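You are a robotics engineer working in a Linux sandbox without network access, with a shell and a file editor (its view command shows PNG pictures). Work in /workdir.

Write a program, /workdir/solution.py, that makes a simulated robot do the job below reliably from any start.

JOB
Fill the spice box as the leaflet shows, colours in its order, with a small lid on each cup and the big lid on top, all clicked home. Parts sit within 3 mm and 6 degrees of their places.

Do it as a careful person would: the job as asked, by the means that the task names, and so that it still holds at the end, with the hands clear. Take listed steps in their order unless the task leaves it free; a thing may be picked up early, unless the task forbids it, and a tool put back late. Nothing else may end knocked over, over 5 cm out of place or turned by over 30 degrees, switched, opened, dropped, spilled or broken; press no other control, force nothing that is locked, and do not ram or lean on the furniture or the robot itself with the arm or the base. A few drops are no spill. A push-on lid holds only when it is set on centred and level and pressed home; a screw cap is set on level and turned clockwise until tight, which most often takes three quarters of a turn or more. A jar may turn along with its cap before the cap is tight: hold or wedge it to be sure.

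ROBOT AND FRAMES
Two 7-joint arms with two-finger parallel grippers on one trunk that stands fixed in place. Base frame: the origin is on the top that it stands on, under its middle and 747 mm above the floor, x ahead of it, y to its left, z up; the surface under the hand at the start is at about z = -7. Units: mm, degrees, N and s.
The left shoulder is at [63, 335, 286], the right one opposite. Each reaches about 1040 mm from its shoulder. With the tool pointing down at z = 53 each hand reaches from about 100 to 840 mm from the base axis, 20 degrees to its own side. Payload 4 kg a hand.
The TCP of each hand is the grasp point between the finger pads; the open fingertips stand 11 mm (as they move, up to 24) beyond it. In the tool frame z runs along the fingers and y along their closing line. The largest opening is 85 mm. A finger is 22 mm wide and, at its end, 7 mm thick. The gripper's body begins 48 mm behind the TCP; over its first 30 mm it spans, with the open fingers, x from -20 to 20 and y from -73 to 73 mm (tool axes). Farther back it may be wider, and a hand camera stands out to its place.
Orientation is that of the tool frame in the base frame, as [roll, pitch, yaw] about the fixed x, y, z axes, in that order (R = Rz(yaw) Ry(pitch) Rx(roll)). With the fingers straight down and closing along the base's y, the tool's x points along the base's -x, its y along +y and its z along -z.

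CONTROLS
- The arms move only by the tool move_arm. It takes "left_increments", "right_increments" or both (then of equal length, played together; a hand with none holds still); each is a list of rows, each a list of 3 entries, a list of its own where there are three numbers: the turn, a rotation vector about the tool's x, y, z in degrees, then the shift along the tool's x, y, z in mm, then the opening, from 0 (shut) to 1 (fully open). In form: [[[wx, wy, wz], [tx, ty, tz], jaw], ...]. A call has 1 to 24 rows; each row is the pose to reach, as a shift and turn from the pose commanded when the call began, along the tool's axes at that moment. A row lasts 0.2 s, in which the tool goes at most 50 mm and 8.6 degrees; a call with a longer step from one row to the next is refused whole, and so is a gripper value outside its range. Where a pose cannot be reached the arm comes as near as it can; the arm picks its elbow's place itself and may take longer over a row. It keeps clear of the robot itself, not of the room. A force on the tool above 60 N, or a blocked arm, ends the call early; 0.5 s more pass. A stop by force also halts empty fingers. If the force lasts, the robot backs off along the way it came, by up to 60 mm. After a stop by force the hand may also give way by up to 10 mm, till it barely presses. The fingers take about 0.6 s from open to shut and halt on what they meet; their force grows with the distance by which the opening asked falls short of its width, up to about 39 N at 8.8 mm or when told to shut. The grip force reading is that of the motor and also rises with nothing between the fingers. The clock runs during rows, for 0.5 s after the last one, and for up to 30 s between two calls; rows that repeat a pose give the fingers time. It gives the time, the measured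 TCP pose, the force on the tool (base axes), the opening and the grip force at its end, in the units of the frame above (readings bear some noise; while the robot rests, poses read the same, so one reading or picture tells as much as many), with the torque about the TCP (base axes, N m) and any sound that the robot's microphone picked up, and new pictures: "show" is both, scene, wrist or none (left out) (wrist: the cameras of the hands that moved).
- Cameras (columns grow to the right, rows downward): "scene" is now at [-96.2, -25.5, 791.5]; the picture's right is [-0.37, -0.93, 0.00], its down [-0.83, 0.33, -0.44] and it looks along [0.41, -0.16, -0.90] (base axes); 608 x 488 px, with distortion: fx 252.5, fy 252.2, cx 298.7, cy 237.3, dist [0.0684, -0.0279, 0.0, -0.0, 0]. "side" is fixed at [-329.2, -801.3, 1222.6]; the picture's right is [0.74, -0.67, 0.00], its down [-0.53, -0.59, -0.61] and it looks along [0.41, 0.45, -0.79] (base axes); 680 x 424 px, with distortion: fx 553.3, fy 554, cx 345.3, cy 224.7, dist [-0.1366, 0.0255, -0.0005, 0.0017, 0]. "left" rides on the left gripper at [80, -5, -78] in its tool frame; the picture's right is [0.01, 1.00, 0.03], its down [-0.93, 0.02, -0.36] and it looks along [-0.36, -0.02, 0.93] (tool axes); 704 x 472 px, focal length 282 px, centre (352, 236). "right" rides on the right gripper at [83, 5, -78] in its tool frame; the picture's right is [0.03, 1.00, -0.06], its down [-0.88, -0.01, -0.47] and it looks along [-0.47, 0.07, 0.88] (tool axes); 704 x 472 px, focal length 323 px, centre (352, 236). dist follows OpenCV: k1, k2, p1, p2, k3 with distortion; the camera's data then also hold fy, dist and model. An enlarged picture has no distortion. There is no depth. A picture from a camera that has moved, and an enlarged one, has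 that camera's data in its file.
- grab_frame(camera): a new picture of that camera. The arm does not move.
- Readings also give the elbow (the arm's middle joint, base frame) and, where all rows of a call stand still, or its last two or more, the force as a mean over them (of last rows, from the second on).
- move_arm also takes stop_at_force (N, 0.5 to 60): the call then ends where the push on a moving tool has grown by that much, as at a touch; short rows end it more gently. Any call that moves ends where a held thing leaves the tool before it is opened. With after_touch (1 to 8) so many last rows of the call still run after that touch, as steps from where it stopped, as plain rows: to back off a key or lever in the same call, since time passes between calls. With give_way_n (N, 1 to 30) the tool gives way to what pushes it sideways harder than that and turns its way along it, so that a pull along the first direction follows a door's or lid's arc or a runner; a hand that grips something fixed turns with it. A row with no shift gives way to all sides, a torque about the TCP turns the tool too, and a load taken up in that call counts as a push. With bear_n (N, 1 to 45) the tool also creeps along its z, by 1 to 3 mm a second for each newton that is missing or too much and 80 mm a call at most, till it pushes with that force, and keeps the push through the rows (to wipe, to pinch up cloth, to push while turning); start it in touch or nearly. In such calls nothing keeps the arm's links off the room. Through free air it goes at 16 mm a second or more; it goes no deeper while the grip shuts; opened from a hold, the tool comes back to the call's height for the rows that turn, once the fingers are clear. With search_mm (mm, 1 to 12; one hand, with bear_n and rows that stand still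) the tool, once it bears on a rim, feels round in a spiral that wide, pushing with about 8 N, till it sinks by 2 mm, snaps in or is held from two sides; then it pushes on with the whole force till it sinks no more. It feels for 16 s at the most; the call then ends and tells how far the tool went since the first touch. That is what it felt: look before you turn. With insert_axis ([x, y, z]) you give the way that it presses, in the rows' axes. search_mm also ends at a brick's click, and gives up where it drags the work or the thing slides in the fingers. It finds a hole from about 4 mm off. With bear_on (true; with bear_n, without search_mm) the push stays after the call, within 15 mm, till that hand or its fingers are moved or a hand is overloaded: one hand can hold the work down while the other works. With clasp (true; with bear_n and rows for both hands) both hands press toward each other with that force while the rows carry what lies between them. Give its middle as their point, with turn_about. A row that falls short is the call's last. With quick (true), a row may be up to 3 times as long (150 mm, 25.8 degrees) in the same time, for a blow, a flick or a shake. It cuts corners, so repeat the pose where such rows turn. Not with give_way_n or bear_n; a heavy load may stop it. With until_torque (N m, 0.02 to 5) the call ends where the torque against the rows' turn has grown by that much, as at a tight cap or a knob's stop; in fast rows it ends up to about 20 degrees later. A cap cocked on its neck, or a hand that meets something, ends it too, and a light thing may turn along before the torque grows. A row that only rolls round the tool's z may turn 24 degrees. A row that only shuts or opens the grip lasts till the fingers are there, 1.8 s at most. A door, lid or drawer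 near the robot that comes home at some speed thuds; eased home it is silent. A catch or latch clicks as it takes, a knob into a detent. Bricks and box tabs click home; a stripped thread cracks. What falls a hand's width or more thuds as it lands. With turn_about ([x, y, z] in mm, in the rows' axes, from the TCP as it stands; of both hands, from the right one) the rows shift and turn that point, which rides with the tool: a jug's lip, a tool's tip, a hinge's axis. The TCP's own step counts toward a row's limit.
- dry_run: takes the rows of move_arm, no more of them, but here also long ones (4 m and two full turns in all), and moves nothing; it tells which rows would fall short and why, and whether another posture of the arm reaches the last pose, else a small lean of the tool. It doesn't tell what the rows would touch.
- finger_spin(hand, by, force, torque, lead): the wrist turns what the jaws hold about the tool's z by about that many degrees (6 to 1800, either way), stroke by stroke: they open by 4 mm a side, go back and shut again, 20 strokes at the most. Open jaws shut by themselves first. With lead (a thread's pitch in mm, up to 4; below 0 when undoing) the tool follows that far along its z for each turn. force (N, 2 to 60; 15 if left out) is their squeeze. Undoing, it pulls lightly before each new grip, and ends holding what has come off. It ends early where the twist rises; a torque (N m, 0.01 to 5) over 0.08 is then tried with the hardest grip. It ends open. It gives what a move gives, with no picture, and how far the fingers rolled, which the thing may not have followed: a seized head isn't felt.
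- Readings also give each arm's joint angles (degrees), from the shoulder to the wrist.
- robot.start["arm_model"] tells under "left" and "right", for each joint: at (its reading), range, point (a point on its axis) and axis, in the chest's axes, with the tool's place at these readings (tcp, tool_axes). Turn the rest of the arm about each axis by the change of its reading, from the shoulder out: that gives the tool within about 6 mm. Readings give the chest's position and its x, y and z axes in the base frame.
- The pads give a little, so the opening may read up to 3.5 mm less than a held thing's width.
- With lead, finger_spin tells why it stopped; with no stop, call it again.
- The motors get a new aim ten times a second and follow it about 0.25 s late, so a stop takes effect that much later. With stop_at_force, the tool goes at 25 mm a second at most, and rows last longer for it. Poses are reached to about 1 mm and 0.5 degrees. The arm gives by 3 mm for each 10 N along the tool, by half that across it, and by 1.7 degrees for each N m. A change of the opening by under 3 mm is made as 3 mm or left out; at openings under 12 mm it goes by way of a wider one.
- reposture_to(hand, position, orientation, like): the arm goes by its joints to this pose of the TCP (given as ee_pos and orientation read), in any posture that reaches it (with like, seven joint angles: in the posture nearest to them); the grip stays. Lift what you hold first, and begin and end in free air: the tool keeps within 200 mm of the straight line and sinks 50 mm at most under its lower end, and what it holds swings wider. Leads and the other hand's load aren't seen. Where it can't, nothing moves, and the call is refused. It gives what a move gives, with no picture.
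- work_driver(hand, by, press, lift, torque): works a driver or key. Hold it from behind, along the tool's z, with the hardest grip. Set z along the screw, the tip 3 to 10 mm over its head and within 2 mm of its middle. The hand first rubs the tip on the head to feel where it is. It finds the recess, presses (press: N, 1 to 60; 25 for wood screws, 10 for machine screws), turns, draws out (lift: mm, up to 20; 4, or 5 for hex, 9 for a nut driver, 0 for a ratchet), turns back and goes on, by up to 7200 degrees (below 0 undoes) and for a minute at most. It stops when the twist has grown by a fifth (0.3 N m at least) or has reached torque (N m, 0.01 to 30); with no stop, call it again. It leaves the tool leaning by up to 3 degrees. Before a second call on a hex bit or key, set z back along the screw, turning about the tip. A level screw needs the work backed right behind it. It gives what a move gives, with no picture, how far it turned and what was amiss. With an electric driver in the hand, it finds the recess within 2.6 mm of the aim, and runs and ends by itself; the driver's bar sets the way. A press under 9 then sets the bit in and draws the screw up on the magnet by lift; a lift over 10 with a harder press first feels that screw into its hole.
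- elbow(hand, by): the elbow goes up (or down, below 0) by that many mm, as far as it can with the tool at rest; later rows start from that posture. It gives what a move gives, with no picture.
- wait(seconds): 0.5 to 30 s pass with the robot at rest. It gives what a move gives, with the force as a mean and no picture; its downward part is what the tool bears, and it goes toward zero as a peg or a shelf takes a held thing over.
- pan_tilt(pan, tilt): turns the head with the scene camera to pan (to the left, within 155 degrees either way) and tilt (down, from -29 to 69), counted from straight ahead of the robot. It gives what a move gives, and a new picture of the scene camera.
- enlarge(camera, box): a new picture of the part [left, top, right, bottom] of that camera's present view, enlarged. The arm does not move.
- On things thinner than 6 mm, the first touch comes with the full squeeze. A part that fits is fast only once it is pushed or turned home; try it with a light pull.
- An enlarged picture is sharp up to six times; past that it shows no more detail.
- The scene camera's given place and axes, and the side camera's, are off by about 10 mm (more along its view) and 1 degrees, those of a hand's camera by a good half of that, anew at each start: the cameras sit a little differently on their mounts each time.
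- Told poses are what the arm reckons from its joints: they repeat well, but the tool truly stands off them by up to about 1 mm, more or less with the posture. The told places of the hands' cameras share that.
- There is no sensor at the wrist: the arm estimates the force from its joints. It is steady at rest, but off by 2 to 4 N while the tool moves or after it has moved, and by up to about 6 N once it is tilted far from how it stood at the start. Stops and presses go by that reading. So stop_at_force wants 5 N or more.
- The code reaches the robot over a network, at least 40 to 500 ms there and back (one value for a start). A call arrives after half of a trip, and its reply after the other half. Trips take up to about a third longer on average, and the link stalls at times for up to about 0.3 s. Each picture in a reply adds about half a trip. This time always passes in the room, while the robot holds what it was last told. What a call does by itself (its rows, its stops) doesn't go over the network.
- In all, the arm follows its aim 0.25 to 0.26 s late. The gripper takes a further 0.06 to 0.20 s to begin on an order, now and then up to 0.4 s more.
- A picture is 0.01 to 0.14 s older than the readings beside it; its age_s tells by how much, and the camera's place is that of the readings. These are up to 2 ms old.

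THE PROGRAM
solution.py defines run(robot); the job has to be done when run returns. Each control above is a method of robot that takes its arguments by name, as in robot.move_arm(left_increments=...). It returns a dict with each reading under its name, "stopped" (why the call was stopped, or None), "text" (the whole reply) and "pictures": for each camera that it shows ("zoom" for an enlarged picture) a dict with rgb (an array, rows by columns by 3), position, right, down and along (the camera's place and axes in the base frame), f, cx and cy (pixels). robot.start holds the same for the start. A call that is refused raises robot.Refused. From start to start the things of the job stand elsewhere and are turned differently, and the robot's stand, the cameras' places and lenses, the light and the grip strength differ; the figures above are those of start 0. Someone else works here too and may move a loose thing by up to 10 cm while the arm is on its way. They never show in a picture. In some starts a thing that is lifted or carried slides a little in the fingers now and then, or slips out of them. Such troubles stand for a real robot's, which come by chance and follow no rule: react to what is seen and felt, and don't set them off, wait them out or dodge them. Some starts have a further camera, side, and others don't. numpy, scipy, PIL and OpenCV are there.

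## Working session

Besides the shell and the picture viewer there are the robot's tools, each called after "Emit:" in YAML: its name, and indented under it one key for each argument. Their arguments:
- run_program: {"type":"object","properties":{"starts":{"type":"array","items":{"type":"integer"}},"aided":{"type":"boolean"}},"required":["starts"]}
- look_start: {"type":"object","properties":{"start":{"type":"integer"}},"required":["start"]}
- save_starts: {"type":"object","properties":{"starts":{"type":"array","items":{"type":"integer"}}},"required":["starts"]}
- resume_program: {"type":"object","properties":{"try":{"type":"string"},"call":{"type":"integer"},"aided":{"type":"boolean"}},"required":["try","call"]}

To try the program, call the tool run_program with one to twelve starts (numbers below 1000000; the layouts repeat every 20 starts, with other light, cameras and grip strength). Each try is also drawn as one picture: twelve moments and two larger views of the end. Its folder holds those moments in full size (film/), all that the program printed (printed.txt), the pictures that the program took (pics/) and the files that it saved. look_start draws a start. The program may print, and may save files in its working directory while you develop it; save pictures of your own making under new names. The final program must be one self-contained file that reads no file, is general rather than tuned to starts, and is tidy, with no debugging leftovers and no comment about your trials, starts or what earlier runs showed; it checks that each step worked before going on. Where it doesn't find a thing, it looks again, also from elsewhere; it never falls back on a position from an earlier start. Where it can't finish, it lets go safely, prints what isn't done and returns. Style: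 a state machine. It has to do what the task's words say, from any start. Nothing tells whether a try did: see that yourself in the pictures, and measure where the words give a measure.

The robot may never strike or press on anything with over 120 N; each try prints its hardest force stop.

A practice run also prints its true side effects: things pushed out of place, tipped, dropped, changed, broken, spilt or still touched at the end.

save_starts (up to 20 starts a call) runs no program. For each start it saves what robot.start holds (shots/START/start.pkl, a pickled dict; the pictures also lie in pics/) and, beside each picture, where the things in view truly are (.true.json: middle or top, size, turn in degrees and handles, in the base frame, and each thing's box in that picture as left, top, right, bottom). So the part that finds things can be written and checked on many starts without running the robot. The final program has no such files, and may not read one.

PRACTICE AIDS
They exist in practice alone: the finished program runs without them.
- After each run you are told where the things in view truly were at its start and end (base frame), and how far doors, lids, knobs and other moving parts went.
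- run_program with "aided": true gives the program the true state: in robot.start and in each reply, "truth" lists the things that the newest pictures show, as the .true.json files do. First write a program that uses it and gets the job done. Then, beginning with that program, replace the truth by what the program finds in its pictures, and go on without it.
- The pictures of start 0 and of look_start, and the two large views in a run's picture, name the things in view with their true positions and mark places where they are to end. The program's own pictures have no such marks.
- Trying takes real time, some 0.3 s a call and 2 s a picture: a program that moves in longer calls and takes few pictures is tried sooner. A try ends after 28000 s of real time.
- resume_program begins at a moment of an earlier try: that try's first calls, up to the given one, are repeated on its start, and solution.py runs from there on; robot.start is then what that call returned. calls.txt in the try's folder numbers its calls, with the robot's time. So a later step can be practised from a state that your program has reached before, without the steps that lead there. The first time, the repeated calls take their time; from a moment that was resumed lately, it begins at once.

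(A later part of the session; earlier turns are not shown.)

```bash
cd /workdir; cat > tr.py <<'E'
import json,pickle,glob
def truth(s):
    out=[]
    for f in sorted(glob.glob(f'shots/{s}/pics/*.true.json')):
        for t in json.load(open(f))['things']:
            if not any(o['name']==t['name'] and o['centre']==t['centre'] for o in out): out.append(t)
    return out
if __name__=='__main__':
  for s in range(20):
    d=pickle.load(open(f'shots/{s}/start.pkl','rb'))
    T=truth(s)
    print(s,len(T),d['left_ee_pos'],d['left_orientation'],d['right_ee_pos'],d['right_orientation'],d['head pan, tilt'],list(d['pictures']), [ (p['f'],p['rgb'].shape) for p in d['pictures'].values()])
    for t in T: print('    ',t['name'],t['centre'],t['size'],t['foot_top_z'],t['yaw'],t['tilt'])
E
python3 tr.py
```

```text
0 16 [543.3, -13.4, 313.1] [180.0, 0.0, -179.9] [399.9, -582.3, 348.4] [-180.0, 0.0, -180.0] [-21.8, 63.8] ['scene', 'right', 'left', 'side'] [(252.5, (488, 608, 3)), (322.9, (472, 704, 3)), (282.4, (472, 704, 3)), (553.3, (424, 680, 3))]
     round spice box [214.0, -113.0, 26.0] [172.0, 172.0, 67.0] [-7.0, 60.0] 100.0 0
     mustard cup [324.0, 261.0, 16.0] [52.0, 52.0, 40.0] [-4.0, 36.0] 170.0 0
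     chilli cup [403.0, 76.0, 16.0] [52.0, 52.0, 40.0] [-4.0, 36.0] 169.0 0
     fennel cup [147.0, 132.0, 13.0] [52.0, 52.0, 40.0] [-7.0, 32.0] 126.0 0
     split gram cup [383.0, 184.0, 16.0] [52.0, 52.0, 40.0] [-4.0, 36.0] 46.0 0
     cumin cup [239.0, 125.0, 16.0] [52.0, 52.0, 40.0] [-4.0, 36.0] 36.0 0
     turmeric cup [311.0, 157.0, 16.0] [52.0, 52.0, 40.0] [-4.0, 36.0] 103.0 0
     lentil cup [306.0, 78.0, 16.0] [52.0, 52.0, 40.0] [-4.0, 36.0] -102.0 0
     small clear lid [213.0, -314.0, 8.0] [52.0, 52.0, 24.0] [-4.0, 20.0] 95.0 0
     small clear lid [287.0, -319.0, 8.0] [52.0, 52.0, 24.0] [-4.0, 20.0] -92.0 0
     small clear lid [420.0, -92.0, 5.0] [52.0, 52.0, 24.0] [-7.0, 17.0] 89.0 0
     small clear lid [188.0, -395.0, 8.0] [52.0, 52.0, 24.0] [-4.0, 20.0] -49.0 0
     small clear lid [273.0, -402.0, 8.0] [52.0, 52.0, 24.0] [-4.0, 20.0] 65.0 0
     small clear lid [353.0, -361.0, 8.0] [52.0, 52.0, 24.0] [-4.0, 20.0] -150.0 0
     small clear lid [193.0, -458.0, 8.0] [52.0, 52.0, 24.0] [-4.0, 20.0] -17.0 0
     big window lid [326.0, -527.0, 13.0] [172.0, 172.0, 33.0] [-4.0, 29.0] 109.0 0
1 16 [450.0, 92.7, 260.5] [-180.0, 0.0, -180.0] [316.0, -718.7, 286.8] [-180.0, 0.0, -180.0] [-10.8, 62.3] ['scene', 'right', 'left', 'side'] [(255.6, (488, 608, 3)), (305.9, (472, 704, 3)), (285.2, (472, 704, 3)), (506.2, (424, 680, 3))]
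     round spice box [303.0, -77.0, 32.0] [182.0, 182.0, 71.0] [-3.0, 68.0] -86.0 0
     cumin cup [162.0, 143.0, 22.0] [54.0, 54.0, 42.0] [1.0, 43.0] -74.0 0
     fennel cup [349.0, 182.0, 22.0] [54.0, 54.0, 42.0] [1.0, 43.0] 4.0 0
     mustard cup [270.0, 327.0, 22.0] [54.0, 54.0, 42.0] [1.0, 43.0] -18.0 0
     split gram cup [344.0, 270.0, 22.0] [54.0, 54.0, 42.0] [1.0, 43.0] -112.0 0
     chilli cup [278.0, 115.0, 22.0] [54.0, 54.0, 42.0] [1.0, 43.0] -97.0 0
     turmeric cup [180.0, 342.0, 22.0] [54.0, 54.0, 42.0] [1.0, 43.0] -32.0 0
     lentil cup [274.0, 226.0, 22.0] [54.0, 54.0, 42.0] [1.0, 43.0] 69.0 0
     small clear lid [189.0, -247.0, 14.0] [54.0, 54.0, 25.0] [1.0, 26.0] 173.0 0
     small clear lid [292.0, -229.0, 14.0] [54.0, 54.0, 25.0] [1.0, 26.0] 41.0 0
     small clear lid [367.0, -220.0, 14.0] [54.0, 54.0, 25.0] [1.0, 26.0] 166.0 0
     small clear lid [223.0, -321.0, 14.0] [54.0, 54.0, 25.0] [1.0, 26.0] 177.0 0
     small clear lid [294.0, -319.0, 14.0] [54.0, 54.0, 25.0] [1.0, 26.0] -43.0 0
     small clear lid [371.0, -301.0, 14.0] [54.0, 54.0, 25.0] [1.0, 26.0] 63.0 0
     small clear lid [195.0, -385.0, 14.0] [54.0, 54.0, 25.0] [1.0, 26.0] 102.0 0
     big window lid [351.0, -445.0, 18.0] [182.0, 182.0, 34.0] [1.0, 36.0] 32.0 0
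2 16 [417.7, 192.8, 338.9] [180.0, 0.0, -180.0] [494.4, -226.6, 308.6] [-179.7, 0.2, -179.9] [9.4, 62.2] ['scene', 'right', 'left', 'side'] [(255.0, (488, 608, 3)), (310.1, (472, 704, 3)), (280.7, (472, 704, 3)), (521.3, (424, 680, 3))]
     round spice box [326.0, 51.0, 26.0] [176.0, 176.0, 69.0] [-9.0, 60.0] -113.0 0
     cumin cup [192.0, -282.0, 16.0] [52.0, 52.0, 40.0] [-4.0, 36.0] 73.0 0
     fennel cup [266.0, 497.0, 16.0] [52.0, 52.0, 40.0] [-4.0, 36.0] -46.0 0
     mustard cup [353.0, 251.0, 16.0] [52.0, 52.0, 40.0] [-4.0, 36.0] 148.0 0
     split gram cup [465.0, 365.0, 16.0] [52.0, 52.0, 40.0] [-4.0, 36.0] -172.0 0
     lentil cup [363.0, 469.0, 16.0] [52.0, 52.0, 40.0] [-4.0, 36.0] -44.0 0
     chilli cup [364.0, 333.0, 16.0] [52.0, 52.0, 40.0] [-4.0, 36.0] 178.0 0
     turmeric cup [438.0, 275.0, 16.0] [52.0, 52.0, 40.0] [-4.0, 36.0] 29.0 0
     small clear lid [193.0, -142.0, 8.0] [52.0, 52.0, 24.0] [-4.0, 20.0] -163.0 0
     small clear lid [287.0, -135.0, 8.0] [52.0, 52.0, 24.0] [-4.0, 20.0] -41.0 0
     small clear lid [379.0, -140.0, 8.0] [52.0, 52.0, 24.0] [-4.0, 20.0] 138.0 0
     small clear lid [197.0, -215.0, 8.0] [52.0, 52.0, 24.0] [-4.0, 20.0] 43.0 0
     small clear lid [277.0, -205.0, 8.0] [52.0, 52.0, 24.0] [-4.0, 20.0] -168.0 0
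     small clear lid [398.0, -212.0, 8.0] [52.0, 52.0, 24.0] [-4.0, 20.0] 108.0 0
     small clear lid [259.0, 342.0, 8.0] [52.0, 52.0, 24.0] [-4.0, 20.0] -49.0 0
     big window lid [314.0, -337.0, 12.0] [176.0, 176.0, 33.0] [-4.0, 29.0] -104.0 0
3 16 [435.4, 148.4, 322.1] [180.0, 0.0, -179.9] [468.7, -276.1, 265.6] [-180.0, 0.1, 180.0] [0.1, 62.5] ['scene', 'right', 'left', 'side'] [(248.8, (488, 608, 3)), (277.7, (472, 704, 3)), (342.2, (472, 704, 3)), (410.3, (424, 680, 3))]
     round spice box [281.0, 4.0, 32.0] [167.0, 167.0, 65.0] [-1.0, 64.0] 163.0 0
     fennel cup [318.0, 377.0, 22.0] [50.0, 50.0, 38.0] [3.0, 41.0] -138.0 0
     turmeric cup [391.0, 216.0, 22.0] [50.0, 50.0, 38.0] [3.0, 41.0] 24.0 0
     mustard cup [391.0, 321.0, 22.0] [50.0, 50.0, 38.0] [3.0, 41.0] 108.0 0
     split gram cup [442.0, 60.0, 18.0] [50.0, 50.0, 38.0] [-1.0, 37.0] -73.0 0
     lentil cup [302.0, 269.0, 22.0] [50.0, 50.0, 38.0] [3.0, 41.0] -97.0 0
     cumin cup [207.0, 252.0, 22.0] [50.0, 50.0, 38.0] [3.0, 41.0] 179.0 0
     chilli cup [215.0, 431.0, 22.0] [50.0, 50.0, 38.0] [3.0, 41.0] -11.0 0
     small clear lid [231.0, -231.0, 14.0] [50.0, 50.0, 23.0] [3.0, 26.0] 136.0 0
     small clear lid [321.0, -200.0, 14.0] [50.0, 50.0, 23.0] [3.0, 26.0] 62.0 0
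     small clear lid [392.0, -220.0, 14.0] [50.0, 50.0, 23.0] [3.0, 26.0] 155.0 0
     small clear lid [238.0, -305.0, 14.0] [50.0, 50.0, 23.0] [3.0, 26.0] -18.0 0
     small clear lid [301.0, -268.0, 14.0] [50.0, 50.0, 23.0] [3.0, 26.0] -86.0 0
     small clear lid [392.0, -286.0, 14.0] [50.0, 50.0, 23.0] [3.0, 26.0] 54.0 0
     small clear lid [253.0, -378.0, 14.0] [50.0, 50.0, 23.0] [3.0, 26.0] 96.0 0
     big window lid [386.0, -418.0, 19.0] [167.0, 167.0, 32.0] [3.0, 34.0] -44.0 0
4 16 [467.5, 277.3, 262.6] [179.9, 0.1, 179.9] [431.7, -157.6, 323.4] [180.0, 0.0, -180.0] [-1.9, 61.5] ['scene', 'right', 'left', 'side'] [(255.1, (488, 608, 3)), (296.0, (472, 704, 3)), (285.8, (472, 704, 3)), (531.8, (424, 680, 3))]
     round spice box [434.0, 84.0, 29.0] [184.0, 184.0, 72.0] [-7.0, 65.0] 88.0 0
     fennel cup [225.0, 395.0, 14.0] [55.0, 55.0, 42.0] [-7.0, 35.0] -133.0 0
     turmeric cup [505.0, 306.0, 18.0] [55.0, 55.0, 42.0] [-3.0, 39.0] -53.0 0
     mustard cup [337.0, 335.0, 18.0] [55.0, 55.0, 42.0] [-3.0, 39.0] 140.0 0
     split gram cup [422.0, 355.0, 18.0] [55.0, 55.0, 42.0] [-3.0, 39.0] -8.0 0
     lentil cup [406.0, 289.0, 18.0] [55.0, 55.0, 42.0] [-3.0, 39.0] 59.0 0
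     cumin cup [501.0, 394.0, 18.0] [55.0, 55.0, 42.0] [-3.0, 39.0] -8.0 0
     chilli cup [423.0, 444.0, 18.0] [55.0, 55.0, 42.0] [-3.0, 39.0] 106.0 0
     small clear lid [241.0, -107.0, 9.0] [55.0, 55.0, 25.0] [-3.0, 22.0] 146.0 0
     small clear lid [333.0, -105.0, 9.0] [55.0, 55.0, 25.0] [-3.0, 22.0] 137.0 0
     small clear lid [425.0, -108.0, 9.0] [55.0, 55.0, 25.0] [-3.0, 22.0] -108.0 0
     small clear lid [255.0, -199.0, 9.0] [55.0, 55.0, 25.0] [-3.0, 22.0] 8.0 0
     small clear lid [329.0, -182.0, 9.0] [55.0, 55.0, 25.0] [-3.0, 22.0] 35.0 0
     small clear lid [396.0, -177.0, 9.0] [55.0, 55.0, 25.0] [-3.0, 22.0] 33.0 0
     small clear lid [241.0, -268.0, 9.0] [55.0, 55.0, 25.0] [-3.0, 22.0] -45.0 0
     big window lid [369.0, -318.0, 14.0] [184.0, 184.0, 35.0] [-3.0, 31.0] 174.0 0
5 16 [495.1, 224.3, 304.2] [-180.0, 0.1, -180.0] [428.9, -167.7, 264.6] [-180.0, 0.0, 179.9] [3.4, 60.9] ['scene', 'right', 'left', 'side'] [(276.6, (488, 608, 3)), (320.0, (472, 704, 3)), (342.6, (472, 704, 3)), (537.1, (424, 680, 3))]
     round spice box [369.0, 8.0, 25.0] [177.0, 177.0, 69.0] [-9.0, 60.0] -74.0 0
     cumin cup [358.0, 397.0, 15.0] [53.0, 53.0, 41.0] [-5.0, 35.0] 141.0 0
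     fennel cup [317.0, 235.0, 15.0] [53.0, 53.0, 41.0] [-5.0, 35.0] 157.0 0
     mustard cup [174.0, 416.0, 11.0] [53.0, 53.0, 41.0] [-9.0, 31.0] 11.0 0
     split gram cup [424.0, 223.0, 15.0] [53.0, 53.0, 41.0] [-5.0, 35.0] 32.0 0
     chilli cup [322.0, -236.0, 15.0] [53.0, 53.0, 41.0] [-5.0, 35.0] -19.0 0
     turmeric cup [345.0, 294.0, 15.0] [53.0, 53.0, 41.0] [-5.0, 35.0] -81.0 0
     lentil cup [231.0, 332.0, 15.0] [53.0, 53.0, 41.0] [-5.0, 35.0] -96.0 0
     small clear lid [240.0, -158.0, 7.0] [53.0, 53.0, 24.0] [-5.0, 19.0] 133.0 0
     small clear lid [340.0, -159.0, 7.0] [53.0, 53.0, 24.0] [-5.0, 19.0] -74.0 0
     small clear lid [428.0, -154.0, 7.0] [53.0, 53.0, 24.0] [-5.0, 19.0] -37.0 0
     small clear lid [216.0, -231.0, 7.0] [53.0, 53.0, 24.0] [-5.0, 19.0] 70.0 0
     small clear lid [429.0, -240.0, 7.0] [53.0, 53.0, 24.0] [-5.0, 19.0] 0.0 0
     small clear lid [420.0, 317.0, 7.0] [53.0, 53.0, 24.0] [-5.0, 19.0] -46.0 0
     small clear lid [195.0, -333.0, 7.0] [53.0, 53.0, 24.0] [-5.0, 19.0] -114.0 0
     big window lid [366.0, -361.0, 11.0] [177.0, 177.0, 34.0] [-5.0, 28.0] -26.0 0
6 16 [543.4, 5.5, 300.8] [180.0, 0.0, -179.9] [376.2, -501.7, 313.8] [180.0, 0.0, -179.8] [-11.8, 63.7] ['scene', 'right', 'left', 'side'] [(236.9, (488, 608, 3)), (330.3, (472, 704, 3)), (278.1, (472, 704, 3)), (485.6, (424, 680, 3))]
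     round spice box [357.0, -47.0, 28.0] [176.0, 176.0, 69.0] [-6.0, 63.0] -106.0 0
     cumin cup [327.0, 374.0, 18.0] [53.0, 53.0, 40.0] [-2.0, 38.0] -152.0 0
     fennel cup [186.0, -285.0, 18.0] [53.0, 53.0, 40.0] [-2.0, 38.0] 35.0 0
     lentil cup [417.0, 123.0, 18.0] [53.0, 53.0, 40.0] [-2.0, 38.0] 19.0 0
     split gram cup [402.0, 195.0, 18.0] [53.0, 53.0, 40.0] [-2.0, 38.0] -124.0 0
     turmeric cup [170.0, -359.0, 18.0] [53.0, 53.0, 40.0] [-2.0, 38.0] 99.0 0
     mustard cup [208.0, -196.0, 18.0] [53.0, 53.0, 40.0] [-2.0, 38.0] 89.0 0
     chilli cup [317.0, 264.0, 18.0] [53.0, 53.0, 40.0] [-2.0, 38.0] -148.0 0
     small clear lid [239.0, 219.0, 10.0] [53.0, 53.0, 24.0] [-2.0, 22.0] 82.0 0
     small clear lid [303.0, -210.0, 10.0] [53.0, 53.0, 24.0] [-2.0, 22.0] -7.0 0
     small clear lid [407.0, 307.0, 10.0] [53.0, 53.0, 24.0] [-2.0, 22.0] 123.0 0
     small clear lid [374.0, -248.0, 10.0] [53.0, 53.0, 24.0] [-2.0, 22.0] 161.0 0
     small clear lid [285.0, -294.0, 10.0] [53.0, 53.0, 24.0] [-2.0, 22.0] -104.0 0
     small clear lid [365.0, -323.0, 10.0] [53.0, 53.0, 24.0] [-2.0, 22.0] 81.0 0
     small clear lid [242.0, 334.0, 10.0] [53.0, 53.0, 24.0] [-2.0, 22.0] -83.0 0
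     big window lid [277.0, -438.0, 15.0] [176.0, 176.0, 33.0] [-2.0, 31.0] 83.0 0
7 16 [375.9, -19.5, 350.8] [-179.9, 0.0, 180.0] [378.0, -509.1, 318.4] [179.9, 0.1, 179.9] [-7.2, 68.8] ['scene', 'right', 'left', 'side'] [(247.2, (488, 608, 3)), (326.4, (472, 704, 3)), (274.9, (472, 704, 3)), (552.8, (424, 680, 3))]
     round spice box [275.0, -70.0, 32.0] [186.0, 186.0, 73.0] [-4.0, 69.0] 41.0 0
     cumin cup [367.0, 258.0, 21.0] [56.0, 56.0, 43.0] [0.0, 43.0] 159.0 0
     fennel cup [33.0, 166.0, 17.0] [56.0, 56.0, 43.0] [-4.0, 39.0] -67.0 0
     mustard cup [303.0, 284.0, 21.0] [56.0, 56.0, 43.0] [0.0, 43.0] -174.0 0
     split gram cup [308.0, 123.0, 21.0] [56.0, 56.0, 43.0] [0.0, 43.0] 164.0 0
     chilli cup [395.0, 167.0, 21.0] [56.0, 56.0, 43.0] [0.0, 43.0] 60.0 0
     turmeric cup [416.0, -251.0, 21.0] [56.0, 56.0, 43.0] [0.0, 43.0] -70.0 0
     lentil cup [242.0, 343.0, 21.0] [56.0, 56.0, 43.0] [0.0, 43.0] 92.0 0
     small clear lid [224.0, -267.0, 13.0] [56.0, 56.0, 26.0] [0.0, 25.0] -47.0 0
     small clear lid [325.0, -264.0, 13.0] [56.0, 56.0, 26.0] [0.0, 25.0] -5.0 0
     small clear lid [320.0, 190.0, 13.0] [56.0, 56.0, 26.0] [0.0, 25.0] 56.0 0
     small clear lid [239.0, -338.0, 13.0] [56.0, 56.0, 26.0] [0.0, 25.0] 76.0 0
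     small clear lid [307.0, -345.0, 13.0] [56.0, 56.0, 26.0] [0.0, 25.0] 150.0 0
     small clear lid [437.0, -324.0, 13.0] [56.0, 56.0, 26.0] [0.0, 25.0] 139.0 0
     small clear lid [246.0, -406.0, 13.0] [56.0, 56.0, 26.0] [0.0, 25.0] -173.0 0
     big window lid [378.0, -459.0, 17.0] [186.0, 186.0, 35.0] [0.0, 35.0] -124.0 0
8 16 [543.4, 11.2, 314.1] [-180.0, 0.0, 180.0] [528.9, -405.8, 266.7] [-180.0, 0.0, 180.0] [0.9, 62.4] ['scene', 'right', 'left', 'side'] [(279.2, (488, 608, 3)), (337.6, (472, 704, 3)), (319.3, (472, 704, 3)), (531.8, (424, 680, 3))]
     round spice box [280.0, 24.0, 28.0] [186.0, 186.0, 73.0] [-8.0, 64.0] -25.0 0
     fennel cup [455.0, 252.0, 17.0] [56.0, 56.0, 43.0] [-5.0, 38.0] -49.0 0
     chilli cup [284.0, 242.0, 17.0] [56.0, 56.0, 43.0] [-5.0, 38.0] -31.0 0
     turmeric cup [357.0, 376.0, 17.0] [56.0, 56.0, 43.0] [-5.0, 38.0] 3.0 0
     split gram cup [243.0, 458.0, 17.0] [56.0, 56.0, 43.0] [-5.0, 38.0] -50.0 0
     cumin cup [375.0, 293.0, 17.0] [56.0, 56.0, 43.0] [-5.0, 38.0] 95.0 0
     mustard cup [285.0, -331.0, 17.0] [56.0, 56.0, 43.0] [-5.0, 38.0] -33.0 0
     lentil cup [435.0, 368.0, 17.0] [56.0, 56.0, 43.0] [-5.0, 38.0] -74.0 0
     small clear lid [269.0, -147.0, 8.0] [56.0, 56.0, 26.0] [-5.0, 21.0] 154.0 0
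     small clear lid [377.0, -164.0, 8.0] [56.0, 56.0, 26.0] [-5.0, 21.0] -135.0 0
     small clear lid [457.0, 87.0, 4.0] [56.0, 56.0, 26.0] [-8.0, 17.0] -99.0 0
     small clear lid [277.0, -247.0, 8.0] [56.0, 56.0, 26.0] [-5.0, 21.0] -76.0 0
     small clear lid [348.0, -231.0, 8.0] [56.0, 56.0, 26.0] [-5.0, 21.0] 154.0 0
     small clear lid [449.0, -224.0, 8.0] [56.0, 56.0, 26.0] [-5.0, 21.0] -131.0 0
     small clear lid [376.0, 199.0, 8.0] [56.0, 56.0, 26.0] [-5.0, 21.0] -91.0 0
     big window lid [416.0, -381.0, 13.0] [186.0, 186.0, 35.0] [-5.0, 31.0] -92.0 0
9 16 [436.0, 145.6, 271.6] [-180.0, 0.0, 180.0] [424.7, -176.2, 349.0] [179.9, 0.1, 180.0] [-4.7, 62.2] ['scene', 'right', 'left', 'side'] [(233.2, (488, 608, 3)), (314.0, (472, 704, 3)), (277.7, (472, 704, 3)), (531.8, (424, 680, 3))]
     round spice box [332.0, 15.0, 32.0] [167.0, 167.0, 65.0] [-1.0, 65.0] -11.0 0
     cumin cup [478.0, 241.0, 23.0] [50.0, 50.0, 38.0] [3.0, 42.0] -100.0 0
     fennel cup [379.0, 202.0, 23.0] [50.0, 50.0, 38.0] [3.0, 42.0] -27.0 0
     mustard cup [221.0, 393.0, 19.0] [50.0, 50.0, 38.0] [-1.0, 38.0] 115.0 0
     split gram cup [456.0, 335.0, 23.0] [50.0, 50.0, 38.0] [3.0, 42.0] -90.0 0
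     chilli cup [307.0, 225.0, 23.0] [50.0, 50.0, 38.0] [3.0, 42.0] -12.0 0
     turmeric cup [394.0, 388.0, 23.0] [50.0, 50.0, 38.0] [3.0, 42.0] -8.0 0
     lentil cup [400.0, 290.0, 23.0] [50.0, 50.0, 38.0] [3.0, 42.0] -177.0 0
     small clear lid [270.0, -159.0, 15.0] [50.0, 50.0, 23.0] [3.0, 27.0] 7.0 0
     small clear lid [336.0, -163.0, 15.0] [50.0, 50.0, 23.0] [3.0, 27.0] -58.0 0
     small clear lid [450.0, -176.0, 15.0] [50.0, 50.0, 23.0] [3.0, 27.0] -63.0 0
     small clear lid [229.0, -252.0, 15.0] [50.0, 50.0, 23.0] [3.0, 27.0] 95.0 0
     small clear lid [348.0, -250.0, 15.0] [50.0, 50.0, 23.0] [3.0, 27.0] 122.0 0
     small clear lid [410.0, -262.0, 15.0] [50.0, 50.0, 23.0] [3.0, 27.0] -180.0 0
< truncated lines 169-171 >
....0, (472, 704, 3)), (451.5, (424, 680, 3))]
     round spice box [331.0, -14.0, 31.0] [175.0, 175.0, 68.0] [-3.0, 65.0] -21.0 0
     cumin cup [366.0, 378.0, 21.0] [52.0, 52.0, 40.0] [1.0, 41.0] 108.0 0
     lentil cup [308.0, 210.0, 21.0] [52.0, 52.0, 40.0] [1.0, 41.0] -74.0 0
     chilli cup [293.0, 410.0, 21.0] [52.0, 52.0, 40.0] [1.0, 41.0] 75.0 0
     split gram cup [214.0, 420.0, 21.0] [52.0, 52.0, 40.0] [1.0, 41.0] -87.0 0
     mustard cup [232.0, 257.0, 21.0] [52.0, 52.0, 40.0] [1.0, 41.0] -153.0 0
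     turmeric cup [336.0, -254.0, 21.0] [52.0, 52.0, 40.0] [1.0, 41.0] 34.0 0
     fennel cup [267.0, -283.0, 21.0] [52.0, 52.0, 40.0] [1.0, 41.0] -90.0 0
     small clear lid [375.0, 268.0, 13.0] [52.0, 52.0, 24.0] [1.0, 25.0] -75.0 0
     small clear lid [318.0, -189.0, 13.0] [52.0, 52.0, 24.0] [1.0, 25.0] -94.0 0
     small clear lid [406.0, -177.0, 13.0] [52.0, 52.0, 24.0] [1.0, 25.0] 64.0 0
     small clear lid [236.0, -208.0, 13.0] [52.0, 52.0, 24.0] [1.0, 25.0] -49.0 0
     small clear lid [297.0, 307.0, 13.0] [52.0, 52.0, 24.0] [1.0, 25.0] 144.0 0
     small clear lid [414.0, -244.0, 13.0] [52.0, 52.0, 24.0] [1.0, 25.0] 177.0 0
     small clear lid [245.0, -375.0, 13.0] [52.0, 52.0, 24.0] [1.0, 25.0] -15.0 0
     big window lid [400.0, -386.0, 17.0] [175.0, 175.0, 33.0] [1.0, 34.0] 64.0 0
11 16 [542.3, 34.9, 333.0] [179.9, 0.0, -179.9] [475.0, -517.5, 318.9] [180.0, 0.0, -179.9] [-12.8, 68.8] ['scene', 'right', 'left', 'side'] [(296.4, (488, 608, 3)), (286.0, (472, 704, 3)), (313.9, (472, 704, 3)), (408.0, (424, 680, 3))]
     round spice box [208.0, -112.0, 26.0] [172.0, 172.0, 67.0] [-8.0, 60.0] 98.0 0
     chilli cup [175.0, 285.0, 16.0] [51.0, 51.0, 40.0] [-4.0, 36.0] 10.0 0
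     fennel cup [367.0, 140.0, 16.0] [51.0, 51.0, 40.0] [-4.0, 36.0] 138.0 0
     lentil cup [300.0, 161.0, 16.0] [51.0, 51.0, 40.0] [-4.0, 36.0] 14.0 0
     split gram cup [409.0, -83.0, 12.0] [51.0, 51.0, 40.0] [-8.0, 32.0] 82.0 0
     mustard cup [283.0, 258.0, 16.0] [51.0, 51.0, 40.0] [-4.0, 36.0] -54.0 0
     turmeric cup [350.0, 241.0, 16.0] [51.0, 51.0, 40.0] [-4.0, 36.0] -158.0 0
     cumin cup [205.0, 135.0, 16.0] [51.0, 51.0, 40.0] [-4.0, 36.0] -158.0 0
     small clear lid [199.0, -288.0, 8.0] [51.0, 51.0, 24.0] [-4.0, 20.0] 69.0 0
     small clear lid [385.0, -185.0, 4.0] [51.0, 51.0, 24.0] [-8.0, 16.0] -19.0 0
     small clear lid [419.0, -269.0, 8.0] [51.0, 51.0, 24.0] [-4.0, 20.0] 153.0 0
     small clear lid [218.0, -348.0, 8.0] [51.0, 51.0, 24.0] [-4.0, 20.0] 179.0 0
     small clear lid [321.0, -338.0, 8.0] [51.0, 51.0, 24.0] [-4.0, 20.0] 161.0 0
     small clear lid [408.0, -354.0, 8.0] [51.0, 51.0, 24.0] [-4.0, 20.0] 178.0 0
     small clear lid [226.0, -434.0, 8.0] [51.0, 51.0, 24.0] [-4.0, 20.0] -46.0 0
     big window lid [346.0, -468.0, 13.0] [172.0, 172.0, 33.0] [-4.0, 29.0] 150.0 0
12 16 [446.8, 107.5, 265.6] [180.0, -0.1, -179.8] [434.7, -326.8, 288.6] [-180.0, 0.0, 179.9] [-2.6, 63.5] ['scene', 'right', 'left', 'side'] [(324.9, (488, 608, 3)), (337.5, (472, 704, 3)), (308.1, (472, 704, 3)), (547.9, (424, 680, 3))]
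     round spice box [299.0, -13.0, 26.0] [186.0, 186.0, 73.0] [-10.0, 63.0] -78.0 0
     cumin cup [401.0, 209.0, 15.0] [55.0, 55.0, 43.0] [-6.0, 37.0] 28.0 0
     fennel cup [308.0, 277.0, 15.0] [55.0, 55.0, 43.0] [-6.0, 37.0] -129.0 0
     mustard cup [99.0, 233.0, 11.0] [55.0, 55.0, 43.0] [-10.0, 33.0] 53.0 0
     split gram cup [384.0, 338.0, 15.0] [55.0, 55.0, 43.0] [-6.0, 37.0] 141.0 0
     chilli cup [302.0, 355.0, 15.0] [55.0, 55.0, 43.0] [-6.0, 37.0] 33.0 0
     turmeric cup [306.0, 189.0, 15.0] [55.0, 55.0, 43.0] [-6.0, 37.0] 105.0 0
     lentil cup [225.0, 230.0, 15.0] [55.0, 55.0, 43.0] [-6.0, 37.0] -2.0 0
     small clear lid [222.0, -212.0, 7.0] [55.0, 55.0, 26.0] [-6.0, 20.0] -167.0 0
     small clear lid [341.0, -184.0, 7.0] [55.0, 55.0, 26.0] [-6.0, 20.0] 8.0 0
     small clear lid [426.0, 47.0, 3.0] [55.0, 55.0, 26.0] [-10.0, 16.0] 158.0 0
     small clear lid [261.0, -300.0, 7.0] [55.0, 55.0, 26.0] [-6.0, 20.0] 60.0 0
     small clear lid [353.0, -260.0, 7.0] [55.0, 55.0, 26.0] [-6.0, 20.0] 134.0 0
     small clear lid [449.0, -236.0, 7.0] [55.0, 55.0, 26.0] [-6.0, 20.0] -68.0 0
     small clear lid [271.0, -384.0, 7.0] [55.0, 55.0, 26.0] [-6.0, 20.0] 69.0 0
     big window lid [419.0, -377.0, 12.0] [186.0, 186.0, 35.0] [-6.0, 29.0] -168.0 0
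13 16 [431.7, 158.3, 311.0] [180.0, 0.0, -180.0] [481.3, -252.3, 276.0] [-180.0, 0.1, -180.0] [-6.6, 62.8] ['scene', 'right', 'left', 'side'] [(235.2, (488, 608, 3)), (302.7, (472, 704, 3)), (308.4, (472, 704, 3)), (440.6, (424, 680, 3))]
     round spice box [358.0, -12.0, 28.0] [170.0, 170.0, 66.0] [-5.0, 61.0] -98.0 0
     turmeric cup [388.0, 355.0, 18.0] [51.0, 51.0, 39.0] [-1.0, 38.0] -50.0 0
     cumin cup [309.0, 367.0, 18.0] [51.0, 51.0, 39.0] [-1.0, 38.0] 113.0 0
     mustard cup [224.0, 397.0, 14.0] [51.0, 51.0, 39.0] [-5.0, 34.0] -31.0 0
     split gram cup [353.0, 212.0, 18.0] [51.0, 51.0, 39.0] [-1.0, 38.0] 82.0 0
     chilli cup [461.0, 204.0, 18.0] [51.0, 51.0, 39.0] [-1.0, 38.0] -59.0 0
     lentil cup [483.0, 283.0, 18.0] [51.0, 51.0, 39.0] [-1.0, 38.0] -68.0 0
     fennel cup [384.0, 269.0, 18.0] [51.0, 51.0, 39.0] [-1.0, 38.0] 144.0 0
     small clear lid [235.0, -160.0, 10.0] [51.0, 51.0, 23.0] [-1.0, 22.0] 143.0 0
     small clear lid [316.0, -179.0, 10.0] [51.0, 51.0, 23.0] [-1.0, 22.0] 83.0 0
     small clear lid [413.0, -163.0, 10.0] [51.0, 51.0, 23.0] [-1.0, 22.0] 52.0 0
     small clear lid [212.0, -254.0, 10.0] [51.0, 51.0, 23.0] [-1.0, 22.0] -44.0 0
     small clear lid [304.0, -246.0, 10.0] [51.0, 51.0, 23.0] [-1.0, 22.0] -126.0 0
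     small clear lid [385.0, -225.0, 10.0] [51.0, 51.0, 23.0] [-1.0, 22.0] -150.0 0
     small clear lid [215.0, -321.0, 10.0] [51.0, 51.0, 23.0] [-1.0, 22.0] 33.0 0
     big window lid [357.0, -375.0, 15.0] [170.0, 170.0, 32.0] [-1.0, 31.0] 134.0 0
14 16 [403.3, 220.9, 293.3] [180.0, -0.1, 180.0] [490.7, -234.4, 282.9] [-180.0, 0.0, 179.9] [-11.7, 63.7] ['scene', 'right', 'left', 'side'] [(286.0, (488, 608, 3)), (275.2, (472, 704, 3)), (305.9, (472, 704, 3)), (511.0, (424, 680, 3))]
     round spice box [318.0, -36.0, 30.0] [179.0, 179.0, 70.0] [-5.0, 65.0] 16.0 0
     fennel cup [243.0, 162.0, 20.0] [54.0, 54.0, 41.0] [0.0, 41.0] 32.0 0
     turmeric cup [369.0, -239.0, 20.0] [54.0, 54.0, 41.0] [0.0, 41.0] 91.0 0
     mustard cup [352.0, 248.0, 20.0] [54.0, 54.0, 41.0] [0.0, 41.0] 36.0 0
     split gram cup [284.0, 245.0, 20.0] [54.0, 54.0, 41.0] [0.0, 41.0] -20.0 0
     lentil cup [427.0, 350.0, 20.0] [54.0, 54.0, 41.0] [0.0, 41.0] 13.0 0
     cumin cup [396.0, -301.0, 20.0] [54.0, 54.0, 41.0] [0.0, 41.0] -115.0 0
     chilli cup [454.0, 257.0, 20.0] [54.0, 54.0, 41.0] [0.0, 41.0] 73.0 0
     small clear lid [302.0, -220.0, 12.0] [54.0, 54.0, 25.0] [0.0, 24.0] -121.0 0
     small clear lid [342.0, 337.0, 12.0] [54.0, 54.0, 25.0] [0.0, 24.0] -41.0 0
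     small clear lid [478.0, -227.0, 12.0] [54.0, 54.0, 25.0] [0.0, 24.0] -79.0 0
     small clear lid [320.0, -316.0, 12.0] [54.0, 54.0, 25.0] [0.0, 24.0] -31.0 0
     small clear lid [211.0, 253.0, 12.0] [54.0, 54.0, 25.0] [0.0, 24.0] 136.0 0
     small clear lid [505.0, -307.0, 12.0] [54.0, 54.0, 25.0] [0.0, 24.0] 158.0 0
     small clear lid [284.0, -380.0, 12.0] [54.0, 54.0, 25.0] [0.0, 24.0] 166.0 0
     big window lid [429.0, -433.0, 16.0] [179.0, 179.0, 34.0] [0.0, 33.0] -153.0 0
15 16 [426.7, 170.3, 312.6] [180.0, 0.0, 180.0] [461.7, -286.9, 291.3] [-180.0, 0.0, -180.0] [-2.8, 60.7] ['scene', 'right', 'left', 'side'] [(290.7, (488, 608, 3)), (277.1, (472, 704, 3)), (307.4, (472, 704, 3)), (516.1, (424, 680, 3))]
     round spice box [335.0, -11.0, 27.0] [174.0, 174.0, 68.0] [-7.0, 61.0] -56.0 0
     cumin cup [376.0, 276.0, 17.0] [52.0, 52.0, 40.0] [-3.0, 37.0] 69.0 0
     lentil cup [297.0, 310.0, 17.0] [52.0, 52.0, 40.0] [-3.0, 37.0] -50.0 0
     chilli cup [250.0, -250.0, 17.0] [52.0, 52.0, 40.0] [-3.0, 37.0] -82.0 0
     split gram cup [304.0, 189.0, 17.0] [52.0, 52.0, 40.0] [-3.0, 37.0] -156.0 0
     mustard cup [420.0, -162.0, 17.0] [52.0, 52.0, 40.0] [-3.0, 37.0] -123.0 0
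     turmeric cup [385.0, 350.0, 17.0] [52.0, 52.0, 40.0] [-3.0, 37.0] -129.0 0
     fennel cup [199.0, 268.0, 17.0] [52.0, 52.0, 40.0] [-3.0, 37.0] -160.0 0
     small clear lid [243.0, -182.0, 9.0] [52.0, 52.0, 24.0] [-3.0, 21.0] -60.0 0
     small clear lid [330.0, -248.0, 9.0] [52.0, 52.0, 24.0] [-3.0, 21.0] 90.0 0
     small clear lid [346.0, -186.0, 9.0] [52.0, 52.0, 24.0] [-3.0, 21.0] 15.0 0
     small clear lid [289.0, 404.0, 9.0] [52.0, 52.0, 24.0] [-3.0, 21.0] 61.0 0
     small clear lid [189.0, 370.0, 9.0] [52.0, 52.0, 24.0] [-3.0, 21.0] 58.0 0
     small clear lid [433.0, -250.0, 9.0] [52.0, 52.0, 24.0] [-3.0, 21.0] -18.0 0
     small clear lid [267.0, -316.0, 9.0] [52.0, 52.0, 24.0] [-3.0, 21.0] 60.0 0
     big window lid [381.0, -375.0, 14.0] [174.0, 174.0, 33.0] [-3.0, 30.0] 114.0 0
16 16 [424.0, 177.5, 323.7] [180.0, 0.0, 180.0] [464.7, -282.8, 267.1] [179.9, 0.0, 179.8] [0.2, 51.4] ['scene', 'right', 'left', 'side'] [(288.4, (488, 608, 3)), (304.5, (472, 704, 3)), (310.7, (472, 704, 3)), (516.1, (424, 680, 3))]
     round spice box [346.0, 11.0, 29.0] [164.0, 164.0, 64.0] [-3.0, 61.0] -93.0 0
     cumin cup [305.0, 264.0, 20.0] [49.0, 49.0, 38.0] [1.0, 38.0] 50.0 0
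     fennel cup [202.0, 433.0, 20.0] [49.0, 49.0, 38.0] [1.0, 38.0] -153.0 0
     lentil cup [393.0, 315.0, 20.0] [49.0, 49.0, 38.0] [1.0, 38.0] -15.0 0
     split gram cup [329.0, 171.0, 20.0] [49.0, 49.0, 38.0] [1.0, 38.0] 154.0 0
     turmeric cup [274.0, 364.0, 20.0] [49.0, 49.0, 38.0] [1.0, 38.0] -18.0 0
     mustard cup [217.0, 202.0, 20.0] [49.0, 49.0, 38.0] [1.0, 38.0] 161.0 0
     chilli cup [411.0, 206.0, 20.0] [49.0, 49.0, 38.0] [1.0, 38.0] 145.0 0
     small clear lid [241.0, -178.0, 12.0] [49.0, 49.0, 23.0] [1.0, 23.0] 127.0 0
     small clear lid [305.0, -175.0, 12.0] [49.0, 49.0, 23.0] [1.0, 23.0] 45.0 0
     small clear lid [420.0, -146.0, 12.0] [49.0, 49.0, 23.0] [1.0, 23.0] -156.0 0
     small clear lid [259.0, -246.0, 12.0] [49.0, 49.0, 23.0] [1.0, 23.0] -140.0 0
     small clear lid [335.0, -242.0, 12.0] [49.0, 49.0, 23.0] [1.0, 23.0] -77.0 0
     small clear lid [408.0, -218.0, 12.0] [49.0, 49.0, 23.0] [1.0, 23.0] 92.0 0
     small clear lid [245.0, -348.0, 12.0] [49.0, 49.0, 23.0] [1.0, 23.0] 176.0 0
     big window lid [420.0, -352.0, 16.0] [164.0, 164.0, 31.0] [1.0, 32.0] 136.0 0
17 16 [538.5, -72.0, 285.1] [180.0, 0.0, 180.0] [450.4, -638.2, 321.9] [-179.9, 0.1, -179.9] [-23.2, 59.0] ['scene', 'right', 'left', 'side'] [(277.5, (488, 608, 3)), (284.3, (472, 704, 3)), (343.0, (472, 704, 3)), (496.8, (424, 680, 3))]
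     round spice box [285.0, -170.0, 24.0] [170.0, 170.0, 66.0] [-9.0, 57.0] 163.0 0
     cumin cup [214.0, -528.0, 14.0] [51.0, 51.0, 39.0] [-5.0, 34.0] 71.0 0
     lentil cup [466.0, 117.0, 14.0] [51.0, 51.0, 39.0] [-5.0, 34.0] 25.0 0
     chilli cup [463.0, 46.0, 14.0] [51.0, 51.0, 39.0] [-5.0, 34.0] 147.0 0
     split gram cup [322.0, 56.0, 14.0] [51.0, 51.0, 39.0] [-5.0, 34.0] 121.0 0
     mustard cup [386.0, 211.0, 14.0] [51.0, 51.0, 39.0] [-5.0, 34.0] -54.0 0
     turmeric cup [378.0, 14.0, 14.0] [51.0, 51.0, 39.0] [-5.0, 34.0] -77.0 0
     fennel cup [326.0, 128.0, 14.0] [51.0, 51.0, 39.0] [-5.0, 34.0] -1.0 0
     small clear lid [246.0, -374.0, 7.0] [51.0, 51.0, 23.0] [-5.0, 18.0] 105.0 0
     small clear lid [331.0, -381.0, 7.0] [51.0, 51.0, 23.0] [-5.0, 18.0] 12.0 0
     small clear lid [466.0, -205.0, 3.0] [51.0, 51.0, 23.0] [-9.0, 14.0] -52.0 0
     small clear lid [272.0, -439.0, 7.0] [51.0, 51.0, 23.0] [-5.0, 18.0] -67.0 0
     small clear lid [348.0, -447.0, 7.0] [51.0, 51.0, 23.0] [-5.0, 18.0] -144.0 0
     small clear lid [436.0, -443.0, 7.0] [51.0, 51.0, 23.0] [-5.0, 18.0] 118.0 0
     small clear lid [386.0, 80.0, 7.0] [51.0, 51.0, 23.0] [-5.0, 18.0] 80.0 0
     big window lid [345.0, -577.0, 11.0] [170.0, 170.0, 32.0] [-5.0, 27.0] -41.0 0
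18 16 [376.2, 1.6, 246.2] [180.0, 0.0, -180.0] [412.3, -354.7, 336.4] [-180.0, 0.1, 179.9] [-21.5, 68.8] ['scene', 'right', 'left', 'side'] [(266.9, (488, 608, 3)), (323.4, (472, 704, 3)), (316.0, (472, 704, 3)), (526.5, (424, 680, 3))]
     round spice box [392.0, -149.0, 30.0] [172.0, 172.0, 67.0] [-3.0, 64.0] -96.0 0
     chilli cup [266.0, -424.0, 21.0] [51.0, 51.0, 39.0] [1.0, 41.0] 5.0 0
     fennel cup [370.0, -355.0, 21.0] [51.0, 51.0, 39.0] [1.0, 41.0] 44.0 0
     cumin cup [318.0, 256.0, 21.0] [51.0, 51.0, 39.0] [1.0, 41.0] -71.0 0
     split gram cup [422.0, 198.0, 21.0] [51.0, 51.0, 39.0] [1.0, 41.0] 102.0 0
     mustard cup [154.0, 174.0, 17.0] [51.0, 51.0, 39.0] [-3.0, 36.0] -58.0 0
     lentil cup [423.0, 118.0, 21.0] [51.0, 51.0, 39.0] [1.0, 41.0] -99.0 0
     turmeric cup [331.0, 164.0, 21.0] [51.0, 51.0, 39.0] [1.0, 41.0] 160.0 0
     small clear lid [280.0, -352.0, 13.0] [51.0, 51.0, 24.0] [1.0, 25.0] -98.0 0
     small clear lid [222.0, 118.0, 13.0] [51.0, 51.0, 24.0] [1.0, 25.0] -163.0 0
     small clear lid [470.0, -348.0, 13.0] [51.0, 51.0, 24.0] [1.0, 25.0] 1.0 0
     small clear lid [333.0, 48.0, 13.0] [51.0, 51.0, 24.0] [1.0, 25.0] -90.0 0
     small clear lid [356.0, -434.0, 13.0] [51.0, 51.0, 24.0] [1.0, 25.0] -43.0 0
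     small clear lid [483.0, -419.0, 13.0] [51.0, 51.0, 24.0] [1.0, 25.0] -69.0 0
     small clear lid [291.0, -484.0, 13.0] [51.0, 51.0, 24.0] [1.0, 25.0] -89.0 0
     big window lid [413.0, -547.0, 17.0] [172.0, 172.0, 33.0] [1.0, 34.0] 122.0 0
19 16 [425.4, 174.8, 338.3] [-179.9, 0.1, -179.9] [434.5, -150.1, 272.8] [180.0, 0.0, -179.9] [8.5, 64.6] ['scene', 'right', 'left', 'side'] [(311.4, (488, 608, 3)), (310.7, (472, 704, 3)), (329.3, (472, 704, 3)), (531.8, (424, 680, 3))]
     round spice box [311.0, 48.0, 30.0] [164.0, 164.0, 64.0] [-3.0, 62.0] -61.0 0
     chilli cup [257.0, 436.0, 21.0] [49.0, 49.0, 38.0] [2.0, 39.0] -19.0 0
     fennel cup [199.0, 505.0, 21.0] [49.0, 49.0, 38.0] [2.0, 39.0] 26.0 0
     cumin cup [357.0, 273.0, 21.0] [49.0, 49.0, 38.0] [2.0, 39.0] -42.0 0
     split gram cup [354.0, 366.0, 21.0] [49.0, 49.0, 38.0] [2.0, 39.0] 7.0 0
     mustard cup [297.0, 235.0, 21.0] [49.0, 49.0, 38.0] [2.0, 39.0] 178.0 0
     lentil cup [196.0, 324.0, 21.0] [49.0, 49.0, 38.0] [2.0, 39.0] -9.0 0
     turmeric cup [277.0, 357.0, 21.0] [49.0, 49.0, 38.0] [2.0, 39.0] 94.0 0
     small clear lid [216.0, -125.0, 13.0] [49.0, 49.0, 23.0] [2.0, 24.0] 166.0 0
     small clear lid [340.0, -112.0, 13.0] [49.0, 49.0, 23.0] [2.0, 24.0] 101.0 0
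     small clear lid [402.0, -123.0, 13.0] [49.0, 49.0, 23.0] [2.0, 24.0] -11.0 0
     small clear lid [234.0, -193.0, 13.0] [49.0, 49.0, 23.0] [2.0, 24.0] -167.0 0
     small clear lid [337.0, -181.0, 13.0] [49.0, 49.0, 23.0] [2.0, 24.0] -41.0 0
     small clear lid [407.0, -186.0, 13.0] [49.0, 49.0, 23.0] [2.0, 24.0] 171.0 0
     small clear lid [247.0, -261.0, 13.0] [49.0, 49.0, 23.0] [2.0, 24.0] -114.0 0
     big window lid [359.0, -328.0, 17.0] [164.0, 164.0, 31.0] [2.0, 33.0] 170.0 0
```

```bash
cd /workdir; python3 -c "
import cv2,numpy as np
ims=[cv2.imread(f'shots/{s}/pics/000_scene.png') for s in range(20)]
print([i.shape for i in ims])
ims=[cv2.resize(i[60:360,80:480],None,fx=1.2,fy=1.2) for i in ims]
cv2.imwrite('pics/m.png',np.vstack([np.hstack(ims[r*4:r*4+4]) for r in range(5)]))
"
```

```text
[(488, 608, 3), (488, 608, 3), (488, 608, 3), (488, 608, 3), (488, 608, 3), (488, 608, 3), (488, 608, 3), (488, 608, 3), (488, 608, 3), (488, 608, 3), (488, 608, 3), (488, 608, 3), (488, 608, 3), (488, 608, 3), (488, 608, 3), (488, 608, 3), (488, 608, 3), (488, 608, 3), (488, 608, 3), (488, 608, 3)]
```

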